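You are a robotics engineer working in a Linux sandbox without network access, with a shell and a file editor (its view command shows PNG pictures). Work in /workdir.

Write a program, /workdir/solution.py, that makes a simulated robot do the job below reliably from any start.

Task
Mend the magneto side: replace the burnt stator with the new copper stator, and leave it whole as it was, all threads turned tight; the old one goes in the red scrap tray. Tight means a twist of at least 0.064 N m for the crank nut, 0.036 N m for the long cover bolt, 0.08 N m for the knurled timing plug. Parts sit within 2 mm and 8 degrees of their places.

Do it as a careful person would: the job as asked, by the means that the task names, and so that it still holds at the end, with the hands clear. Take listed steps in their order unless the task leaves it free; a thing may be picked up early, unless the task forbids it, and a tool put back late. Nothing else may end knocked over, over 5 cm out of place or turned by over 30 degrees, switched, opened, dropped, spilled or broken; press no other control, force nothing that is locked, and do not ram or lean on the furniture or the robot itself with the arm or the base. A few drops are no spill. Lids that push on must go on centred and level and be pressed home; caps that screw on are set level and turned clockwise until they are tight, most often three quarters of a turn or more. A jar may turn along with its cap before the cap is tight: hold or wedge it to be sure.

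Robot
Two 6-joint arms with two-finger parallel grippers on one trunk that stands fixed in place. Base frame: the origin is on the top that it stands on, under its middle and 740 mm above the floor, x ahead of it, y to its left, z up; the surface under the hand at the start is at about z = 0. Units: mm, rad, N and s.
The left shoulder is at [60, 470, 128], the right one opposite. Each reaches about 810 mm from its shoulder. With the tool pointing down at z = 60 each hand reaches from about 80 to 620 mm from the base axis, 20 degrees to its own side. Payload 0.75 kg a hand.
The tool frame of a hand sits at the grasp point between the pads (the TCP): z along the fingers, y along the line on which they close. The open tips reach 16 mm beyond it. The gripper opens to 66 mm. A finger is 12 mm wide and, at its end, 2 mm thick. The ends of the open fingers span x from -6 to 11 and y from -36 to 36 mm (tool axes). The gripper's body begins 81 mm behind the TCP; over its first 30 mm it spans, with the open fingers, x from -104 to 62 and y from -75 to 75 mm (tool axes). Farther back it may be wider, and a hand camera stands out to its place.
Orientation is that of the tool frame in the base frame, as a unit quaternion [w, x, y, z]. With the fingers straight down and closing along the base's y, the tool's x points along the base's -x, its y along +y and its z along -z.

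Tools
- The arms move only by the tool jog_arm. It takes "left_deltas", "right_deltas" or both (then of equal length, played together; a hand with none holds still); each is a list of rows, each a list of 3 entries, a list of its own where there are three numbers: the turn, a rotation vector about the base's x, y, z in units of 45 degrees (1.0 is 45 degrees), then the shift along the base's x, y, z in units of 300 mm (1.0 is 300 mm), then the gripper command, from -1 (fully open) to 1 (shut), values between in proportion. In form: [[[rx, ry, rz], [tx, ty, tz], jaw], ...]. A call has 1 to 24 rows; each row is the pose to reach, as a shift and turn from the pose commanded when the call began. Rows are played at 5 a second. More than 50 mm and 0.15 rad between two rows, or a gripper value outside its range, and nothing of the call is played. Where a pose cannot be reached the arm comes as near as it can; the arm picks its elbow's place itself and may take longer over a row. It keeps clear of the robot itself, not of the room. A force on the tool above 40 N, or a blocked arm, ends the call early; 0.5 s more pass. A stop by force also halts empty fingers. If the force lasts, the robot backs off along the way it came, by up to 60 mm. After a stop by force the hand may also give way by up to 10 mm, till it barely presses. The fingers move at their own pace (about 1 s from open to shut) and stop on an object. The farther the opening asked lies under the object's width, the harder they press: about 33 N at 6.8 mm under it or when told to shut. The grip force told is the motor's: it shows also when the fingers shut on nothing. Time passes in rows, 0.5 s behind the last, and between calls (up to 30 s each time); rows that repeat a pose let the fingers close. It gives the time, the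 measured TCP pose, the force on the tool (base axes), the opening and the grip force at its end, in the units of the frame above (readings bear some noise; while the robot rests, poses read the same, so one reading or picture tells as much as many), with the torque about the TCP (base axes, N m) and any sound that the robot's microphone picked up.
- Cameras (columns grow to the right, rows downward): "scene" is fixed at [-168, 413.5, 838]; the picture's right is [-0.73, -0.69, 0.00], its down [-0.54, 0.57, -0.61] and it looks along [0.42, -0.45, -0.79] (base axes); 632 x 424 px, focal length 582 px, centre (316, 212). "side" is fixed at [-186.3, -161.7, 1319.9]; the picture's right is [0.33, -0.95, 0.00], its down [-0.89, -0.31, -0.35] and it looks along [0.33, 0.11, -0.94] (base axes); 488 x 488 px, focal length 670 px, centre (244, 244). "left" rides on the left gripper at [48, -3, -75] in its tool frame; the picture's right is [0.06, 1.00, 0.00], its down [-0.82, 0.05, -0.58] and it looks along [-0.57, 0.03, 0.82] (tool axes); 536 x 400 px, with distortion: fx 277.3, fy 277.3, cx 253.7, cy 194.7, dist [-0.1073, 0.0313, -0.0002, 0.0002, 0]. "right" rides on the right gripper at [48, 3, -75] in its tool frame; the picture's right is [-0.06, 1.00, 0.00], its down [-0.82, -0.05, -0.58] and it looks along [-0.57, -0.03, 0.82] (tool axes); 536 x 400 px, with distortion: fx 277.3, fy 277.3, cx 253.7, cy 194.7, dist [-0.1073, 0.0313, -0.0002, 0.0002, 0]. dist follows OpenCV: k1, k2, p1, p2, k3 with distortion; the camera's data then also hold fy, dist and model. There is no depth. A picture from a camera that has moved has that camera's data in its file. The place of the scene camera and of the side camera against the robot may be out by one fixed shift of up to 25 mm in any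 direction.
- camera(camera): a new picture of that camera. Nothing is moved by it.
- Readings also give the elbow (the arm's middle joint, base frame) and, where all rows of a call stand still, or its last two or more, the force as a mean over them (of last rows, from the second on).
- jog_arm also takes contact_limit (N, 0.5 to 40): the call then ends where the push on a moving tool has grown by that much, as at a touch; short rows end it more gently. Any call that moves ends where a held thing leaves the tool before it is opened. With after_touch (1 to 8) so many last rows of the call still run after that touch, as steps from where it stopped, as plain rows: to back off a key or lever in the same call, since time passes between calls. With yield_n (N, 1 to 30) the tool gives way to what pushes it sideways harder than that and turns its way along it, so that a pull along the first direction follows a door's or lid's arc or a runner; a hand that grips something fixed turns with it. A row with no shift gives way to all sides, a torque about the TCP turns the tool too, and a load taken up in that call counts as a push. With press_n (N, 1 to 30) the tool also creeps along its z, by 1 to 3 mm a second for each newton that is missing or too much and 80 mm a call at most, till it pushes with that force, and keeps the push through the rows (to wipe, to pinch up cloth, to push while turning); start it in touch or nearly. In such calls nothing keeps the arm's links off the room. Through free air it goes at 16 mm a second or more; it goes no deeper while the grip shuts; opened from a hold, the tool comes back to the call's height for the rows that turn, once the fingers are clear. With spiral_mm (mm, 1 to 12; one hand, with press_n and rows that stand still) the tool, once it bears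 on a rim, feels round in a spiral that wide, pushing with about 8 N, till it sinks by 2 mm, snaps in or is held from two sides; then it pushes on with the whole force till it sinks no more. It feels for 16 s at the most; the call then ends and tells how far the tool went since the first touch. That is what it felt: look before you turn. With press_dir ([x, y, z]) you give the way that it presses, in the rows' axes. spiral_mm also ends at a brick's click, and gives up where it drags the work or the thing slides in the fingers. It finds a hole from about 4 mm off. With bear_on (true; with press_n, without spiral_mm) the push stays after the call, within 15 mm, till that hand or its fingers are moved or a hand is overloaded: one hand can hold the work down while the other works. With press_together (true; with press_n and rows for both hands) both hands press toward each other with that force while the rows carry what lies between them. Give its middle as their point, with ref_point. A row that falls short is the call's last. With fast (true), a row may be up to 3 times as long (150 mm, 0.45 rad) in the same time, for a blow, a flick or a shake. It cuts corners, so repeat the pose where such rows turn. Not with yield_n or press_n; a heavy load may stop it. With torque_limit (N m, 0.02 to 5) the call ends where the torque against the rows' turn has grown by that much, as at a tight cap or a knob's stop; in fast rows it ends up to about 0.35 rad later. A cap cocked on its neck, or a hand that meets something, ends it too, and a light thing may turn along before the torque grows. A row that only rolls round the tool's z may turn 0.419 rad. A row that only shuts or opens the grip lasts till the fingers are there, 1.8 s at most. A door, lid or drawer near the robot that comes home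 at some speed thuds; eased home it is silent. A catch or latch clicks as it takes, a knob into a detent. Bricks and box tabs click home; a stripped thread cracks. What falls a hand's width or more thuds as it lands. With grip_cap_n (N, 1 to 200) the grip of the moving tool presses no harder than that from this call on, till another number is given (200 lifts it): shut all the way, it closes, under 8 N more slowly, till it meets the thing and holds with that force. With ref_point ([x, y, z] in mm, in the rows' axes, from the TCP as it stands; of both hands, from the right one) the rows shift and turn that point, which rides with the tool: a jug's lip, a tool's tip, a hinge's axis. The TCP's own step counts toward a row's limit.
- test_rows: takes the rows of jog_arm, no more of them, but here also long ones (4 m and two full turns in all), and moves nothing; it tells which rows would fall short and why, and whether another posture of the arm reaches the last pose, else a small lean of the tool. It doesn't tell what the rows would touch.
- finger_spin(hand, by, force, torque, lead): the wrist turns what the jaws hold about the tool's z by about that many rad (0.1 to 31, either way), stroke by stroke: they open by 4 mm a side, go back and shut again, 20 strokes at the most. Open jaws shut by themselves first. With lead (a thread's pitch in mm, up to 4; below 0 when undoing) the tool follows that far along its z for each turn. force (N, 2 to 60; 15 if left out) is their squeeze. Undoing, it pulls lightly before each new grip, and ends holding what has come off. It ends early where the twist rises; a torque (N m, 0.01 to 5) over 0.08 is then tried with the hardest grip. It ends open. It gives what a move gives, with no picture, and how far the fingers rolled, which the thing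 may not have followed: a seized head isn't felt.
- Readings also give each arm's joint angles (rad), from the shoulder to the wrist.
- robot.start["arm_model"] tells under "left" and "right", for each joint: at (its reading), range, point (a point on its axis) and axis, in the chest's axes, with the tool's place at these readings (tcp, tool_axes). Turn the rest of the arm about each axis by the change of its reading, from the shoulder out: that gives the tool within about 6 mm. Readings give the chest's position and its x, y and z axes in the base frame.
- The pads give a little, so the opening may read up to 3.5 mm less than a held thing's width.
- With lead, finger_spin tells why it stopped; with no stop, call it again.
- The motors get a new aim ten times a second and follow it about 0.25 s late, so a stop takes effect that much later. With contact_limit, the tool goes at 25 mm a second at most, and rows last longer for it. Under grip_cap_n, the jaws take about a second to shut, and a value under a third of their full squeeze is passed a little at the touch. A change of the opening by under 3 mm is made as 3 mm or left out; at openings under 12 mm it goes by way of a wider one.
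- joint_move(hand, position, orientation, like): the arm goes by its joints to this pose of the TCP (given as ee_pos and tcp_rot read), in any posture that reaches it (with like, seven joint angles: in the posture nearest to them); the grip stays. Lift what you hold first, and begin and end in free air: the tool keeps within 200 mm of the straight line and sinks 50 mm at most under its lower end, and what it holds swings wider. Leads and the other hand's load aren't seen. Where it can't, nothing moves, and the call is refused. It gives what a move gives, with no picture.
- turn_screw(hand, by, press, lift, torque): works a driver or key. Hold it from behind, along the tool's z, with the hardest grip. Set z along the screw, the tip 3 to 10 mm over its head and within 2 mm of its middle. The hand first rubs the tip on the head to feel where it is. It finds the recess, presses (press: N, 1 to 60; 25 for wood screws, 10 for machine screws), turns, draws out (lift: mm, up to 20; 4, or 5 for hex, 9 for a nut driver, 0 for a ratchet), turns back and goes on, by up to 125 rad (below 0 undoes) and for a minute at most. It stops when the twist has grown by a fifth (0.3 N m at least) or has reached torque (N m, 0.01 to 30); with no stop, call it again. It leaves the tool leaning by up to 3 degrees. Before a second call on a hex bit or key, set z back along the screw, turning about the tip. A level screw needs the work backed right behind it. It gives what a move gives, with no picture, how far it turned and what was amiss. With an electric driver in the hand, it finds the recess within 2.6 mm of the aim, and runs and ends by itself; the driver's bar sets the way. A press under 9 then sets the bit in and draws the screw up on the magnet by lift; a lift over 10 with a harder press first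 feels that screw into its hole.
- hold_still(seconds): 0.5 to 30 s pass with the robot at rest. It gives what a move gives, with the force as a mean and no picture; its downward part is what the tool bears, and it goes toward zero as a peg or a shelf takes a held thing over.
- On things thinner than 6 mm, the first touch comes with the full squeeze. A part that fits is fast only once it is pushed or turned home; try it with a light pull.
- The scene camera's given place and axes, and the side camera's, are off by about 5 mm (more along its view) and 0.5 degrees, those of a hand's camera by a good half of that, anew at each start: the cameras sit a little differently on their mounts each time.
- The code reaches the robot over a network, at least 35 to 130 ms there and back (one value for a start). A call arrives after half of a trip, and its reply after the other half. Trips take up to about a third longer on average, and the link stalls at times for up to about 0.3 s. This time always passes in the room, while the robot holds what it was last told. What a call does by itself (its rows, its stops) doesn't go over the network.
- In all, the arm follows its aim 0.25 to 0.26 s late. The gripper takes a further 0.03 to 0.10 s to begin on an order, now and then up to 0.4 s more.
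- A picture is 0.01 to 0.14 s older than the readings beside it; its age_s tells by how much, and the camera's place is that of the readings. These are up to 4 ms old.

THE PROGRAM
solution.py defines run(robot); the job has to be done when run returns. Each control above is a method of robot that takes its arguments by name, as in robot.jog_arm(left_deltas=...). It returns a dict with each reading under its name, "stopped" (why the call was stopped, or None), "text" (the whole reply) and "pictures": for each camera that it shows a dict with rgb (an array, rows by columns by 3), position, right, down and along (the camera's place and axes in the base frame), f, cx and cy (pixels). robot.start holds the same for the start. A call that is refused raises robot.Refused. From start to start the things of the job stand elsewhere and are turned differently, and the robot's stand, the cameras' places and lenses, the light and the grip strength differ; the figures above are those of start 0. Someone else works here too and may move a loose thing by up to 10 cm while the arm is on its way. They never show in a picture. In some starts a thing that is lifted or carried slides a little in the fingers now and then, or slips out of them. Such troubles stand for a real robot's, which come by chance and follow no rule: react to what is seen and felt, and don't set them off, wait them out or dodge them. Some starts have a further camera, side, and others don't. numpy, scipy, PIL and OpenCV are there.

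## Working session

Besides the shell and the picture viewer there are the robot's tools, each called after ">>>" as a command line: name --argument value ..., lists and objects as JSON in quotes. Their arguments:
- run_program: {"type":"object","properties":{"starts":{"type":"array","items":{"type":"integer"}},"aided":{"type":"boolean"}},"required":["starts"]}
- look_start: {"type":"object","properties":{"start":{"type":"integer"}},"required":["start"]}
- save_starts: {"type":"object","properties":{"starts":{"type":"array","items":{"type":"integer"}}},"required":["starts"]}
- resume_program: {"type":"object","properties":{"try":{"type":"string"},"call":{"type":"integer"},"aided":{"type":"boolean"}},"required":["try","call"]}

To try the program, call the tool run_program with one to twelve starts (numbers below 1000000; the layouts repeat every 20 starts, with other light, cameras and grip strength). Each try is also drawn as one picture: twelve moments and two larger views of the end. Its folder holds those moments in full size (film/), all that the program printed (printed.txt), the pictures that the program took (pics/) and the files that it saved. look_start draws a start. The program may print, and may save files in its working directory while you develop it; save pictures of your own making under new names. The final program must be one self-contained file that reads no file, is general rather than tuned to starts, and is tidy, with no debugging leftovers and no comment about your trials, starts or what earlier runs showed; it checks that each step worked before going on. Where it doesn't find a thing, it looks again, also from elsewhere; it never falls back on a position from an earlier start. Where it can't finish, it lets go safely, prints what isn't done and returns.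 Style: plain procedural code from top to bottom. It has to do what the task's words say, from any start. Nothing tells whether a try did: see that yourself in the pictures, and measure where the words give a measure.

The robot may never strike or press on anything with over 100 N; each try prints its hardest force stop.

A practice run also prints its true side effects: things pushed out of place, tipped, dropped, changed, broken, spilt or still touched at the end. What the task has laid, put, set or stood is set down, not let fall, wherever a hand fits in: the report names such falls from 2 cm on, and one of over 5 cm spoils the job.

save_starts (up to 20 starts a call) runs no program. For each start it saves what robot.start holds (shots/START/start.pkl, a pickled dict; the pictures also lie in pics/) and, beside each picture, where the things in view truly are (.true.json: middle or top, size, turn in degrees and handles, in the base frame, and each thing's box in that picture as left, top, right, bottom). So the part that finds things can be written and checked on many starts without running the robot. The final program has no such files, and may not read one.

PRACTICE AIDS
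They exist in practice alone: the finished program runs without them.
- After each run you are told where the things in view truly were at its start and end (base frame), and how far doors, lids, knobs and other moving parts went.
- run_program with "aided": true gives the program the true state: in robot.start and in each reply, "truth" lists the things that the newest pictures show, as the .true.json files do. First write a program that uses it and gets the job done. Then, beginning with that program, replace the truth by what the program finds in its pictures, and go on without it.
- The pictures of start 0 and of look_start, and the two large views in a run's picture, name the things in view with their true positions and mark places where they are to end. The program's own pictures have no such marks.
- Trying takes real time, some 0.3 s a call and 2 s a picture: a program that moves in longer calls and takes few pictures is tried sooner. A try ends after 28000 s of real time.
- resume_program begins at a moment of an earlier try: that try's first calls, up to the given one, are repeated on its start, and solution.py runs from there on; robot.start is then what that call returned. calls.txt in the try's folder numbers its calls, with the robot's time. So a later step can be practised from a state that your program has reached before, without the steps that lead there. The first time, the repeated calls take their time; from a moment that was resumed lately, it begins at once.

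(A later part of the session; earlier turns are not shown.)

>>> run_program --starts '[2070,2071,2072,2073,2074,2075,2076,2077,2078,2079]'

```text
start 2070: the program ran to its end; ended at 1666 s after 992 calls; force stops 0; side effects: none; picture: runs/098_start2070/film.png
truly, at the start (base frame, mm): small sprocket middle [270.0, -172.0, 69.0], turned -90.0 degrees; domed magneto cover middle [244.0, -31.0, 94.0], turned -90.0 degrees; neutral switch middle [200.0, -165.0, 64.0], turned -90.0 degrees; copper stator middle [198.0, -254.0, 9.0], turned 174.0 degrees; sprocket collar middle [270.0, -172.0, 81.0], turned -90.0 degrees; long cover bolt middle [316.0, -77.0, 88.0], turned -90.0 degrees; long cover bolt middle [242.0, 40.0, 88.0], turned -90.0 degrees; long cover bolt middle [177.0, -82.0, 88.0], turned -90.0 degrees; knurled timing plug middle [245.0, -40.0, 130.0], turned -90.0 degrees; mag scrap top [165.0, 220.0, 4.0], turned -85.0 degrees; leaflet middle [501.0, -140.0, 133.0], turned -102.0 degrees; red scrap tray middle [165.0, 220.0, 11.0], turned -85.0 degrees
truly, at the end (base frame, mm): small sprocket middle [270.0, -172.0, 69.0], turned -90.0 degrees; domed magneto cover middle [245.0, -32.0, 94.0], turned -90.0 degrees; neutral switch middle [200.0, -165.0, 64.0], turned -90.0 degrees; copper stator middle [245.0, -40.0, 66.0], turned -90.0 degrees; sprocket collar middle [270.0, -172.0, 81.0], turned -90.0 degrees; long cover bolt middle [316.0, -77.0, 88.0], turned 85.0 degrees; long cover bolt middle [242.0, 40.0, 88.0], turned 85.0 degrees; long cover bolt middle [177.0, -82.0, 88.0], turned 96.0 degrees; knurled timing plug middle [245.0, -40.0, 130.0], turned -90.0 degrees; burnt stator middle [161.0, 217.0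, 12.0], turned -90.0 degrees; mag scrap top [165.0, 220.0, 4.0], turned -85.0 degrees; red scrap tray middle [165.0, 220.0, 11.0], turned -85.0 degrees
Trying again, because the washer left the fingers.
The stator is replaced and the engine is whole again.

start 2071: the program ran to its end; ended at 1740 s after 1012 calls; force stops 0; side effects: none; picture: runs/098_start2071/film.png
truly, at the start (base frame, mm): small sprocket middle [220.0, -122.0, 69.0], turned -90.0 degrees; domed magneto cover middle [194.0, 19.0, 94.0], turned -90.0 degrees; neutral switch middle [150.0, -115.0, 64.0], turned -90.0 degrees; copper stator middle [113.0, -267.0, 8.0], turned -42.0 degrees; sprocket collar middle [220.0, -122.0, 81.0], turned -90.0 degrees; long cover bolt middle [266.0, -27.0, 88.0], turned -90.0 degrees; long cover bolt middle [192.0, 90.0, 88.0], turned -90.0 degrees; long cover bolt middle [127.0, -32.0, 88.0], turned -90.0 degrees; knurled timing plug middle [195.0, 10.0, 130.0], turned -90.0 degrees; mag scrap top [115.0, 236.0, 4.0], turned -104.0 degrees; leaflet middle [449.0, 65.0, 133.0], turned -86.0 degrees; red scrap tray middle [115.0, 236.0, 11.0], turned -104.0 degrees
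truly, at the end (base frame, mm): small sprocket middle [220.0, -122.0, 69.0], turned -90.0 degrees; domed magneto cover middle [194.0, 18.0, 94.0], turned -90.0 degrees; neutral switch middle [150.0, -115.0, 64.0], turned -90.0 degrees; copper stator middle [195.0, 10.0, 66.0], turned -90.0 degrees; sprocket collar middle [220.0, -122.0, 81.0], turned -90.0 degrees; long cover bolt middle [266.0, -27.0, 88.0], turned 96.0 degrees; long cover bolt middle [192.0, 90.0, 88.0], turned 82.0 degrees; long cover bolt middle [127.0, -32.0, 88.0], turned -99.0 degrees; knurled timing plug middle [195.0, 9.0, 130.0], turned -90.0 degrees; burnt stator middle [115.0, 233.0, 12.0], turned -89.0 degrees; mag scrap top [115.0, 236.0, 4.0], turned -104.0 degrees; red scrap tray middle [115.0, 236.0, 11.0], turned -104.0 degrees
The stator is replaced and the engine is whole again.

start 2072: the program ran to its end; ended at 1696 s after 1003 calls; force stops 0; side effects: none; picture: runs/098_start2072/film.png
truly, at the start (base frame, mm): small sprocket middle [270.0, -172.0, 69.0], turned -90.0 degrees; domed magneto cover middle [244.0, -31.0, 94.0], turned -90.0 degrees; neutral switch middle [200.0, -165.0, 64.0], turned -90.0 degrees; copper stator middle [77.0, -273.0, 8.0], turned -135.0 degrees; sprocket collar middle [270.0, -172.0, 81.0], turned -90.0 degrees; long cover bolt middle [316.0, -78.0, 88.0], turned -90.0 degrees; long cover bolt middle [242.0, 40.0, 88.0], turned -90.0 degrees; long cover bolt middle [177.0, -82.0, 88.0], turned -90.0 degrees; knurled timing plug middle [245.0, -40.0, 130.0], turned -90.0 degrees; mag scrap top [218.0, 167.0, 4.0], turned -70.0 degrees; red scrap tray middle [218.0, 167.0, 11.0], turned -70.0 degrees; leaflet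 middle [543.0, -57.0, 133.0], turned -95.0 degrees
truly, at the end (base frame, mm): small sprocket middle [270.0, -172.0, 69.0], turned -90.0 degrees; domed magneto cover middle [244.0, -31.0, 94.0], turned -90.0 degrees; neutral switch middle [200.0, -165.0, 64.0], turned -90.0 degrees; copper stator middle [245.0, -40.0, 66.0], turned -90.0 degrees; sprocket collar middle [270.0, -172.0, 81.0], turned -90.0 degrees; long cover bolt middle [316.0, -78.0, 88.0], turned 85.0 degrees; long cover bolt middle [242.0, 40.0, 88.0], turned 87.0 degrees; long cover bolt middle [177.0, -82.0, 88.0], turned 103.0 degrees; knurled timing plug middle [245.0, -40.0, 130.0], turned -90.0 degrees; burnt stator middle [214.0, 168.0, 12.0], turned -90.0 degrees; mag scrap top [218.0, 167.0, 4.0], turned -70.0 degrees; red scrap tray middle [218.0, 167.0, 11.0], turned -70.0 degrees
The stator is replaced and the engine is whole again.

start 2073: the program ran to its end; ended at 1885 s after 1145 calls; force stops 0; side effects: none; picture: runs/098_start2073/film.png
truly, at the start (base frame, mm): small sprocket middle [220.0, -122.0, 69.0], turned -90.0 degrees; domed magneto cover middle [194.0, 19.0, 94.0], turned -90.0 degrees; neutral switch middle [150.0, -115.0, 64.0], turned -90.0 degrees; copper stator middle [138.0, -290.0, 8.0], turned -44.0 degrees; sprocket collar middle [220.0, -122.0, 81.0], turned -90.0 degrees; long cover bolt middle [266.0, -28.0, 88.0], turned -90.0 degrees; long cover bolt middle [192.0, 90.0, 88.0], turned -90.0 degrees; long cover bolt middle [127.0, -32.0, 88.0], turned -90.0 degrees; knurled timing plug middle [195.0, 10.0, 130.0], turned -90.0 degrees; mag scrap top [283.0, 243.0, 4.0], turned -87.0 degrees; leaflet middle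 [444.0, -108.0, 133.0], turned -77.0 degrees; red scrap tray middle [283.0, 243.0, 11.0], turned -87.0 degrees
truly, at the end (base frame, mm): small sprocket middle [220.0, -122.0, 69.0], turned -90.0 degrees; domed magneto cover middle [195.0, 18.0, 94.0], turned -90.0 degrees; neutral switch middle [150.0, -115.0, 64.0], turned -90.0 degrees; copper stator middle [195.0, 10.0, 66.0], turned -90.0 degrees; sprocket collar middle [220.0, -122.0, 81.0], turned -90.0 degrees; long cover bolt middle [266.0, -28.0, 88.0], turned 80.0 degrees; long cover bolt middle [192.0, 90.0, 88.0], turned 84.0 degrees; long cover bolt middle [127.0, -32.0, 88.0], turned -81.0 degrees; knurled timing plug middle [196.0, 9.0, 130.0], turned -90.0 degrees; burnt stator middle [287.0, 240.0, 12.0], turned -90.0 degrees; mag scrap top [283.0, 243.0, 4.0], turned -87.0 degrees; red scrap tray middle [283.0, 243.0, 11.0], turned -87.0 degrees
Trying again, because the washer left the fingers.
The stator is replaced and the engine is whole again.

start 2074: the program ran to its end; ended at 1588 s after 957 calls; force stops 0; side effects: none; picture: runs/098_start2074/film.png
truly, at the start (base frame, mm): small sprocket middle [270.0, -72.0, 69.0], turned -90.0 degrees; domed magneto cover middle [244.0, 69.0, 94.0], turned -90.0 degrees; neutral switch middle [200.0, -65.0, 64.0], turned -90.0 degrees; copper stator middle [122.0, -193.0, 8.0], turned -21.0 degrees; sprocket collar middle [270.0, -72.0, 81.0], turned -90.0 degrees; long cover bolt middle [316.0, 23.0, 88.0], turned -90.0 degrees; long cover bolt middle [242.0, 140.0, 88.0], turned -90.0 degrees; long cover bolt middle [177.0, 18.0, 88.0], turned -90.0 degrees; knurled timing plug middle [245.0, 60.0,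 130.0], turned -90.0 degrees; mag scrap top [189.0, 297.0, 4.0], turned -72.0 degrees; leaflet middle [494.0, 51.0, 133.0], turned -94.0 degrees; red scrap tray middle [189.0, 297.0, 11.0], turned -72.0 degrees
truly, at the end (base frame, mm): small sprocket middle [270.0, -72.0, 69.0], turned -90.0 degrees; domed magneto cover middle [244.0, 68.0, 94.0], turned -90.0 degrees; neutral switch middle [200.0, -65.0, 64.0], turned -90.0 degrees; copper stator middle [245.0, 60.0, 66.0], turned -90.0 degrees; sprocket collar middle [270.0, -72.0, 81.0], turned -90.0 degrees; long cover bolt middle [316.0, 23.0, 88.0], turned 88.0 degrees; long cover bolt middle [242.0, 140.0, 88.0], turned 87.0 degrees; long cover bolt middle [177.0, 18.0, 88.0], turned 107.0 degrees; knurled timing plug middle [245.0, 60.0, 130.0], turned -90.0 degrees; burnt stator middle [186.0, 293.0, 12.0], turned -91.0 degrees; mag scrap top [189.0, 297.0, 4.0], turned -72.0 degrees; red scrap tray middle [189.0, 297.0, 11.0], turned -72.0 degrees
The stator is replaced and the engine is whole again.

start 2075: the program ran to its end; ended at 1703 s after 1027 calls; force stops 0; side effects: none; picture: runs/098_start2075/film.png
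truly, at the start (base frame, mm): small sprocket middle [220.0, -72.0, 69.0], turned -90.0 degrees; domed magneto cover middle [194.0, 69.0, 94.0], turned -90.0 degrees; neutral switch middle [150.0, -65.0, 64.0], turned -90.0 degrees; copper stator middle [99.0, -218.0, 8.0], turned 17.0 degrees; sprocket collar middle [220.0, -72.0, 81.0], turned -90.0 degrees; long cover bolt middle [266.0, 22.0, 88.0], turned -90.0 degrees; long cover bolt middle [192.0, 140.0, 88.0], turned -90.0 degrees; long cover bolt middle [127.0, 18.0, 88.0], turned -90.0 degrees; knurled timing plug middle [195.0, 60.0, 130.0], turned -90.0 degrees; mag scrap top [223.0, 324.0, 4.0], turned -96.0 degrees; red scrap tray middle [223.0, 324.0, 11.0], turned -96.0 degrees; leaflet middle [402.0, 12.0, 133.0], turned -86.0 degrees
truly, at the end (base frame, mm): small sprocket middle [220.0, -72.0, 69.0], turned -90.0 degrees; domed magneto cover middle [194.0, 68.0, 94.0], turned -90.0 degrees; neutral switch middle [150.0, -65.0, 64.0], turned -90.0 degrees; copper stator middle [195.0, 60.0, 66.0], turned -90.0 degrees; sprocket collar middle [220.0, -72.0, 81.0], turned -90.0 degrees; long cover bolt middle [266.0, 22.0, 88.0], turned 72.0 degrees; long cover bolt middle [192.0, 140.0, 88.0], turned 83.0 degrees; long cover bolt middle [127.0, 18.0, 88.0], turned 86.0 degrees; knurled timing plug middle [195.0, 59.0, 130.0], turned -90.0 degrees; burnt stator middle [227.0, 319.0, 12.0], turned -90.0 degrees; mag scrap top [223.0, 324.0, 4.0], turned -96.0 degrees; red scrap tray middle [223.0, 324.0, 11.0], turned -96.0 degrees
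The stator is replaced and the engine is whole again.

start 2076: the program ran to its end; ended at 1684 s after 995 calls; force stops 0; side effects: none; picture: runs/098_start2076/film.png
truly, at the start (base frame, mm): small sprocket middle [270.0, -72.0, 69.0], turned -90.0 degrees; domed magneto cover middle [244.0, 69.0, 94.0], turned -90.0 degrees; neutral switch middle [200.0, -65.0, 64.0], turned -90.0 degrees; copper stator middle [61.0, -233.0, 8.0], turned 158.0 degrees; sprocket collar middle [270.0, -72.0, 81.0], turned -90.0 degrees; long cover bolt middle [316.0, 22.0, 88.0], turned -90.0 degrees; long cover bolt middle [242.0, 140.0, 88.0], turned -90.0 degrees; long cover bolt middle [177.0, 18.0, 88.0], turned -90.0 degrees; knurled timing plug middle [245.0, 60.0, 130.0], turned -90.0 degrees; mag scrap top [210.0, 274.0, 4.0], turned -95.0 degrees; red scrap tray middle [210.0, 274.0, 11.0], turned -95.0 degrees; leaflet middle [513.0, -98.0, 133.0], turned -88.0 degrees
truly, at the end (base frame, mm): small sprocket middle [270.0, -72.0, 69.0], turned -90.0 degrees; domed magneto cover middle [245.0, 68.0, 94.0], turned -90.0 degrees; neutral switch middle [200.0, -65.0, 64.0], turned -90.0 degrees; copper stator middle [245.0, 60.0, 66.0], turned -90.0 degrees; sprocket collar middle [270.0, -72.0, 81.0], turned -90.0 degrees; long cover bolt middle [316.0, 22.0, 88.0], turned 86.0 degrees; long cover bolt middle [242.0, 140.0, 88.0], turned 85.0 degrees; long cover bolt middle [177.0, 18.0, 88.0], turned 72.0 degrees; knurled timing plug middle [245.0, 59.0, 130.0], turned -90.0 degrees; burnt stator middle [211.0, 273.0, 12.0], turned -90.0 degrees; mag scrap top [210.0, 274.0, 4.0], turned -95.0 degrees; red scrap tray middle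 [210.0, 274.0, 11.0], turned -95.0 degrees
The stator is replaced and the engine is whole again.

start 2077: the program ran to its end; ended at 1681 s after 996 calls; force stops 0; side effects: none; picture: runs/098_start2077/film.png
truly, at the start (base frame, mm): small sprocket middle [220.0, -172.0, 69.0], turned -90.0 degrees; domed magneto cover middle [194.0, -31.0, 94.0], turned -90.0 degrees; neutral switch middle [150.0, -165.0, 64.0], turned -90.0 degrees; copper stator middle [97.0, -286.0, 8.0], turned 107.0 degrees; sprocket collar middle [220.0, -172.0, 81.0], turned -90.0 degrees; long cover bolt middle [266.0, -77.0, 88.0], turned -90.0 degrees; long cover bolt middle [192.0, 40.0, 88.0], turned -90.0 degrees; long cover bolt middle [127.0, -82.0, 88.0], turned -90.0 degrees; knurled timing plug middle [195.0, -40.0, 130.0], turned -90.0 degrees; mag scrap top [205.0, 167.0, 4.0], turned -91.0 degrees; leaflet middle [442.0, -168.0, 133.0], turned -81.0 degrees; red scrap tray middle [205.0, 167.0, 11.0], turned -91.0 degrees
truly, at the end (base frame, mm): small sprocket middle [220.0, -172.0, 69.0], turned -90.0 degrees; domed magneto cover middle [194.0, -32.0, 94.0], turned -90.0 degrees; neutral switch middle [150.0, -165.0, 64.0], turned -90.0 degrees; copper stator middle [195.0, -40.0, 66.0], turned -90.0 degrees; sprocket collar middle [220.0, -172.0, 81.0], turned -90.0 degrees; long cover bolt middle [266.0, -77.0, 88.0], turned 86.0 degrees; long cover bolt middle [192.0, 40.0, 88.0], turned 57.0 degrees; long cover bolt middle [127.0, -82.0, 88.0], turned 176.0 degrees; knurled timing plug middle [195.0, -40.0, 130.0], turned -90.0 degrees; burnt stator middle [204.0, 168.0, 12.0], turned -90.0 degrees; mag scrap top [205.0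, 167.0, 4.0], turned -91.0 degrees; leaflet middle [442.0, -168.0, 133.0], turned -81.0 degrees; red scrap tray middle [205.0, 167.0, 11.0], turned -91.0 degrees
The stator is replaced and the engine is whole again.

start 2078: the program ran to its end; ended at 2159 s after 1286 calls; force stops 1, the hardest at 40 N; side effects: none; picture: runs/098_start2078/film.png
truly, at the start (base frame, mm): small sprocket middle [220.0, -122.0, 69.0], turned -90.0 degrees; domed magneto cover middle [194.0, 19.0, 94.0], turned -90.0 degrees; neutral switch middle [150.0, -115.0, 64.0], turned -90.0 degrees; copper stator middle [83.0, -246.0, 8.0], turned -126.0 degrees; sprocket collar middle [220.0, -122.0, 81.0], turned -90.0 degrees; long cover bolt middle [266.0, -28.0, 88.0], turned -90.0 degrees; long cover bolt middle [192.0, 90.0, 88.0], turned -90.0 degrees; long cover bolt middle [127.0, -32.0, 88.0], turned -90.0 degrees; knurled timing plug middle [195.0, 10.0, 130.0], turned -90.0 degrees; mag scrap top [161.0, 240.0, 4.0], turned -109.0 degrees; leaflet middle [483.0, 63.0, 133.0], turned -98.0 degrees; red scrap tray middle [161.0, 240.0, 11.0], turned -109.0 degrees
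truly, at the end (base frame, mm): small sprocket middle [220.0, -122.0, 69.0], turned -90.0 degrees; domed magneto cover middle [194.0, 19.0, 94.0], turned -90.0 degrees; neutral switch middle [150.0, -115.0, 64.0], turned -90.0 degrees; copper stator middle [195.0, 10.0, 66.0], turned -90.0 degrees; sprocket collar middle [220.0, -122.0, 81.0], turned -90.0 degrees; long cover bolt middle [266.0, -28.0, 88.0], turned 96.0 degrees; long cover bolt middle [192.0, 90.0, 88.0], turned 73.0 degrees; long cover bolt middle [127.0, -32.0, 88.0], turned -70.0 degrees; knurled timing plug middle [195.0, 10.0, 130.0], turned -90.0 degrees; burnt stator middle [162.0, 237.0, 12.0], turned -90.0 degrees; mag scrap top [161.0, 240.0, 4.0], turned -109.0 degrees; red scrap tray middle [161.0, 240.0, 11.0], turned -109.0 degrees
Trying again, because the washer left the fingers.
The stator is replaced and the engine is whole again.

start 2079: the program ran to its end; ended at 1819 s after 1050 calls; force stops 0; side effects: none; picture: runs/098_start2079/film.png
truly, at the start (base frame, mm): small sprocket middle [220.0, -122.0, 69.0], turned -90.0 degrees; domed magneto cover middle [194.0, 19.0, 94.0], turned -90.0 degrees; neutral switch middle [150.0, -115.0, 64.0], turned -90.0 degrees; copper stator middle [91.0, -296.0, 8.0], turned 107.0 degrees; sprocket collar middle [220.0, -122.0, 81.0], turned -90.0 degrees; long cover bolt middle [266.0, -28.0, 88.0], turned -90.0 degrees; long cover bolt middle [192.0, 90.0, 88.0], turned -90.0 degrees; long cover bolt middle [127.0, -32.0, 88.0], turned -90.0 degrees; knurled timing plug middle [195.0, 10.0, 130.0], turned -90.0 degrees; mag scrap top [169.0, 278.0, 4.0], turned -76.0 degrees; leaflet middle [479.0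, -59.0, 133.0], turned -95.0 degrees; red scrap tray middle [169.0, 278.0, 11.0], turned -76.0 degrees
truly, at the end (base frame, mm): small sprocket middle [220.0, -122.0, 69.0], turned -90.0 degrees; domed magneto cover middle [194.0, 18.0, 94.0], turned -90.0 degrees; neutral switch middle [150.0, -115.0, 64.0], turned -90.0 degrees; copper stator middle [195.0, 10.0, 66.0], turned -90.0 degrees; sprocket collar middle [220.0, -122.0, 81.0], turned -90.0 degrees; long cover bolt middle [266.0, -28.0, 88.0], turned 169.0 degrees; long cover bolt middle [192.0, 90.0, 88.0], turned 55.0 degrees; long cover bolt middle [127.0, -32.0, 88.0], turned -93.0 degrees; knurled timing plug middle [195.0, 9.0, 130.0], turned -90.0 degrees; burnt stator middle [170.0, 275.0, 12.0], turned -90.0 degrees; mag scrap top [169.0, 278.0, 4.0], turned -76.0 degrees; red scrap tray middle [169.0, 278.0, 11.0], turned -76.0 degrees
The stator is replaced and the engine is whole again.
```

View /workdir/runs/098_start2078/film.png

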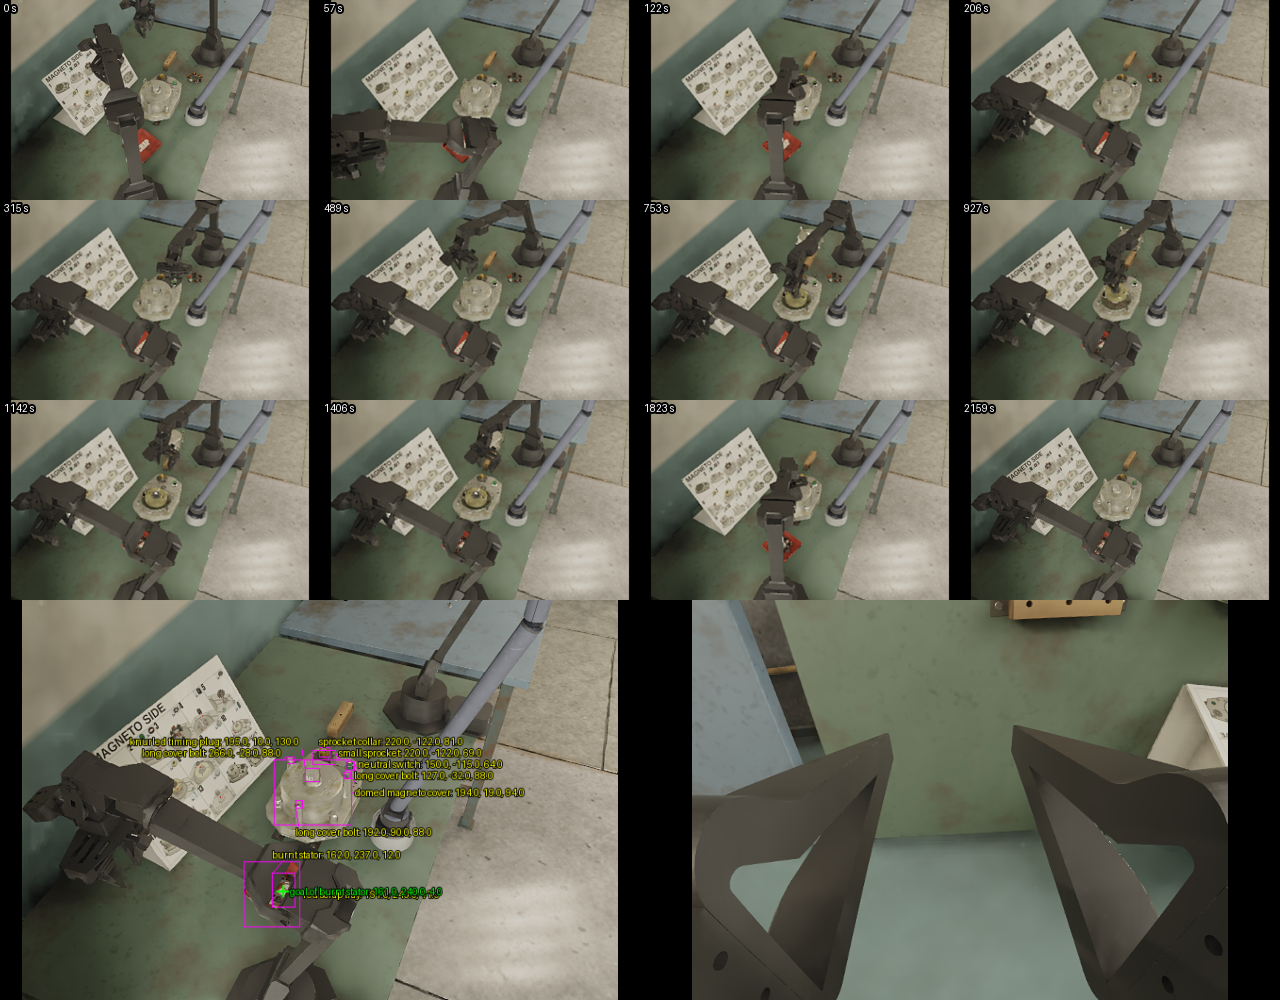

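```bash
cd /workdir && ls runs/098_start2078 | head -20; ls runs/098_start2078/pics | wc -l; for s in 2070 2073 2078; do echo == $s; cat runs/098_start$s/printed.txt; grep -n -i "thud\|force on\|stopp\|left the\|crack" runs/098_start$s/calls.txt | cut -c1-220 | head -30; done; head -5 runs/098_start2078/calls.txt | cut -c1-250
```

```text
calls.txt
film
film.png
pics
printed.txt
solution.py
288
== 2070
Trying again, because the washer left the fingers.
The stator is replaced and the engine is whole again.
== 2073
Trying again, because the washer left the fingers.
The stator is replaced and the engine is whole again.
== 2078
Trying again, because the washer left the fingers.
The stator is replaced and the engine is whole again.
1 0.8 s joint_move
2 1.6 s joint_move
3 4.0 s joint_move
4 5.8 s joint_move
5 8.0 s joint_move
```

```bash
cd /workdir && python - <<'E'
import glob,cv2,numpy as np,os
for s in (2070,2073,2078):
    fs=sorted(glob.glob(f'runs/098_start{s}/pics/*.png'))
    print(s,len(fs))
    sel=fs[-28:-4]
    ims=[]
    for f in sel:
        im=cv2.resize(cv2.imread(f),(268,200),interpolation=cv2.INTER_AREA)
        cv2.putText(im,os.path.basename(f)[:-4],(3,14),0,0.45,(0,255,255),1)
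        ims.append(im)
    cv2.imwrite(f'/tmp/w/chk{s}.png',np.vstack([np.hstack(ims[i:i+6]) for i in range(0,24,6)]))
E
```

```text
2070 94
2073 92
2078 144
```

View /tmp/w/chk2078.png

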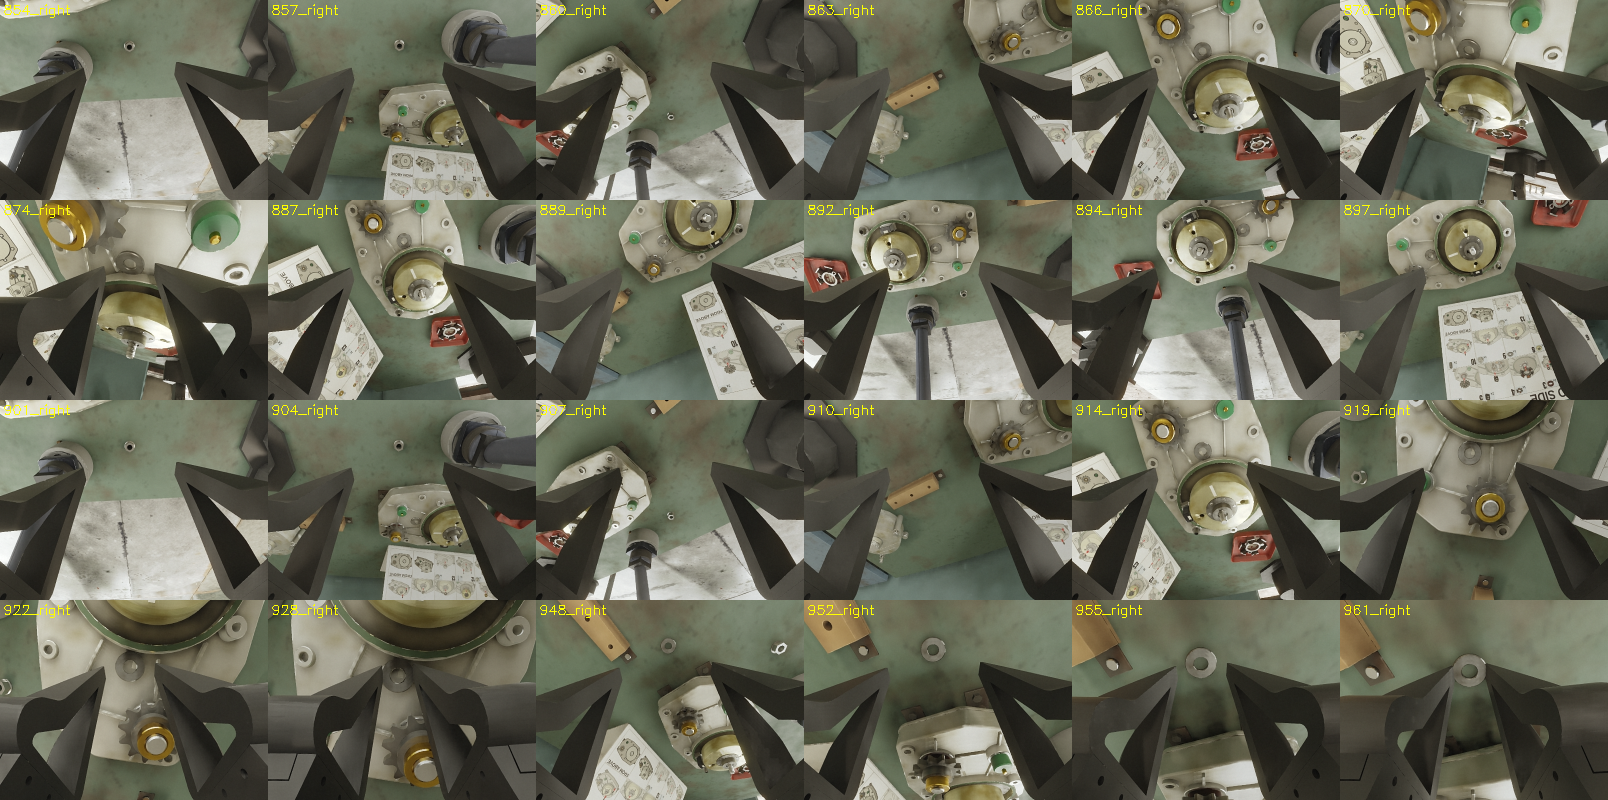

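View /tmp/w/chk2073.png

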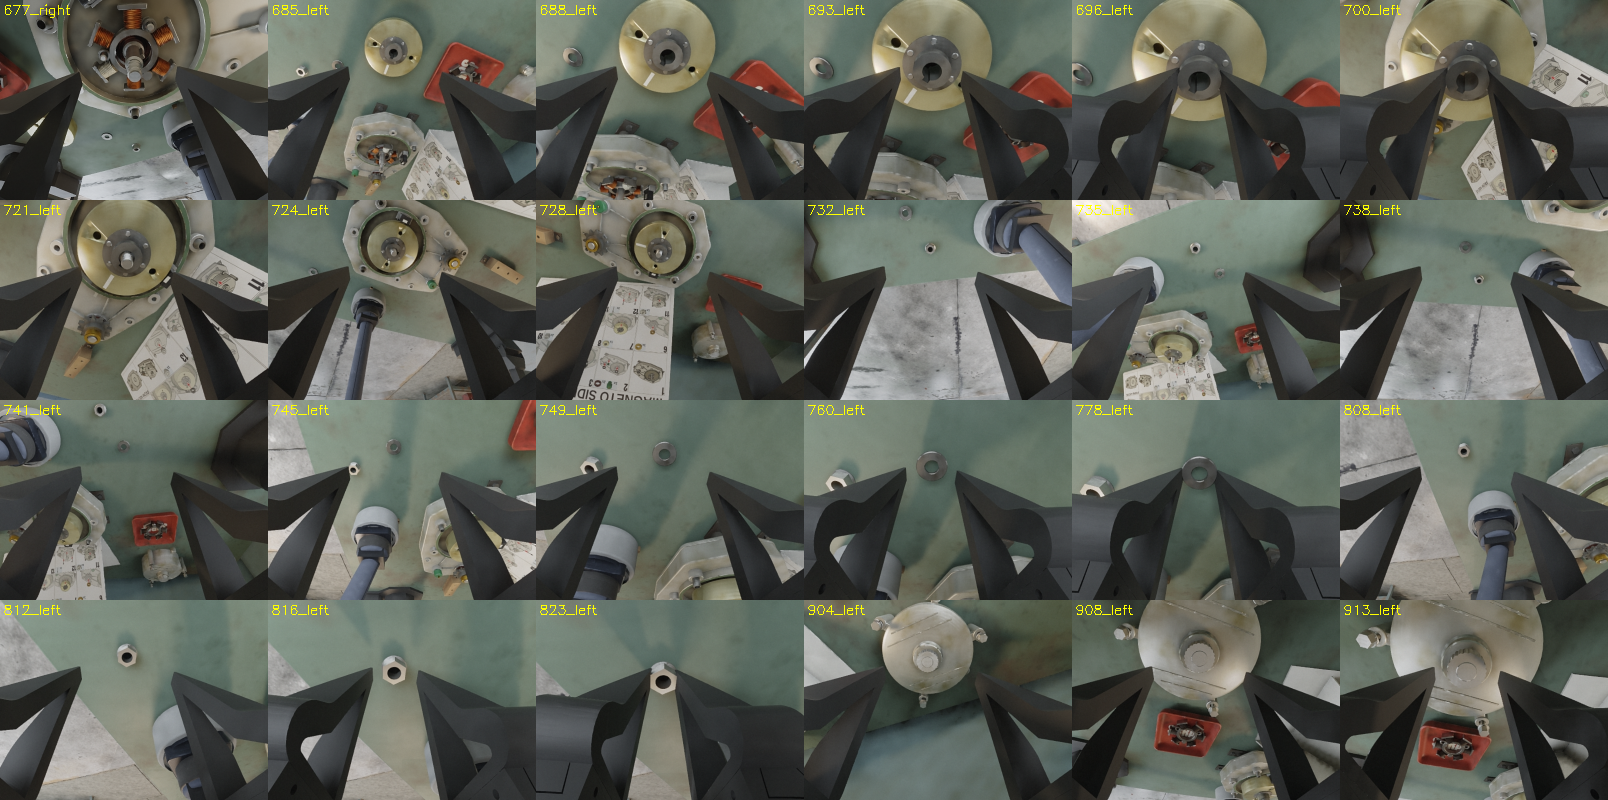

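View /tmp/w/chk2070.png

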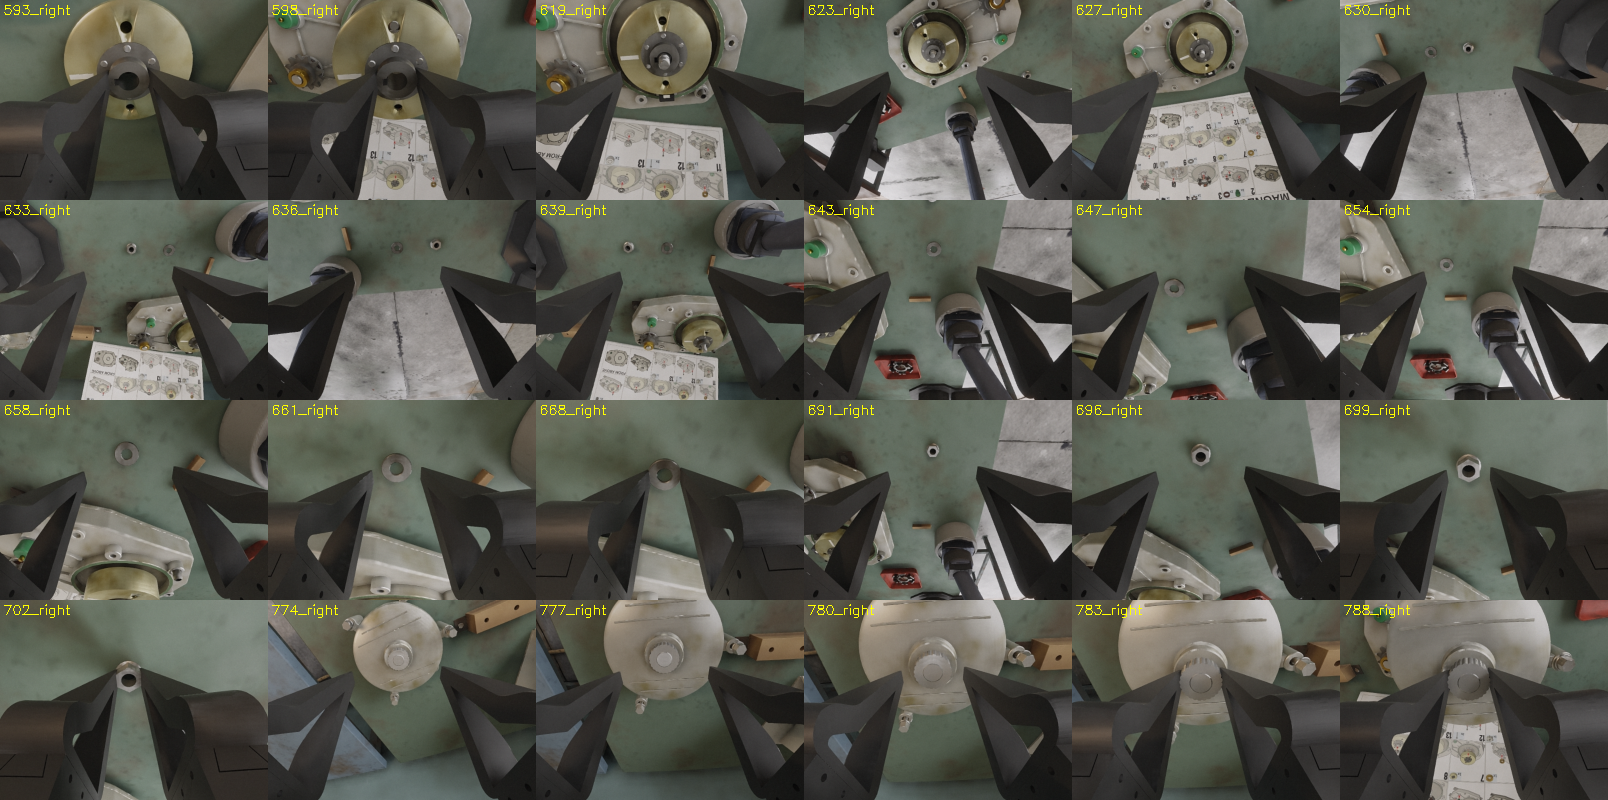

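```bash
cd /workdir && python - <<'E'
import glob,cv2,numpy as np,os
rows=[]
for s in (2078,2073):
    fs=sorted(glob.glob(f'runs/098_start{s}/pics/*.png'),key=lambda f:int(os.path.basename(f).split('_')[0]))
    ims=[]
    for f in fs[-18:] if s==2078 else fs[-6:]:
        im=cv2.resize(cv2.imread(f),(268,200),interpolation=cv2.INTER_AREA)
        cv2.putText(im,f'{s} '+os.path.basename(f)[:-4],(3,14),0,0.45,(0,255,255),1)
        ims.append(im)
    rows+=[np.hstack(ims[i:i+6]) for i in range(0,len(ims),6)]
cv2.imwrite('/tmp/w/chk_end.png',np.vstack(rows))
E
cmp solution.py /tmp/final_096.py && cmp solution.py runs/098_start2078/solution.py && echo final_in_place
```

```text
final_in_place
```

View /tmp/w/chk_end.png

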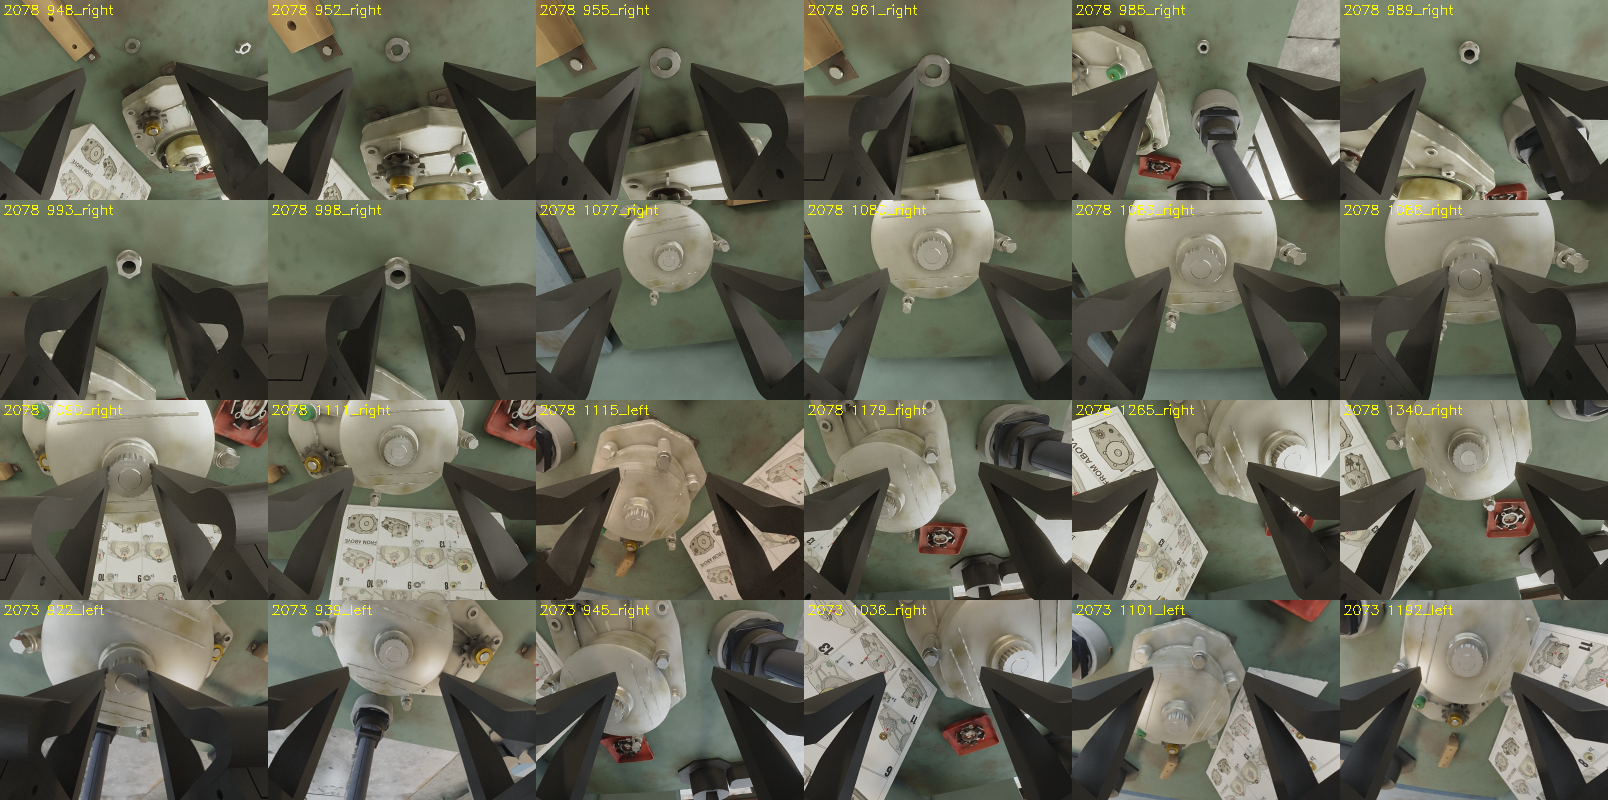

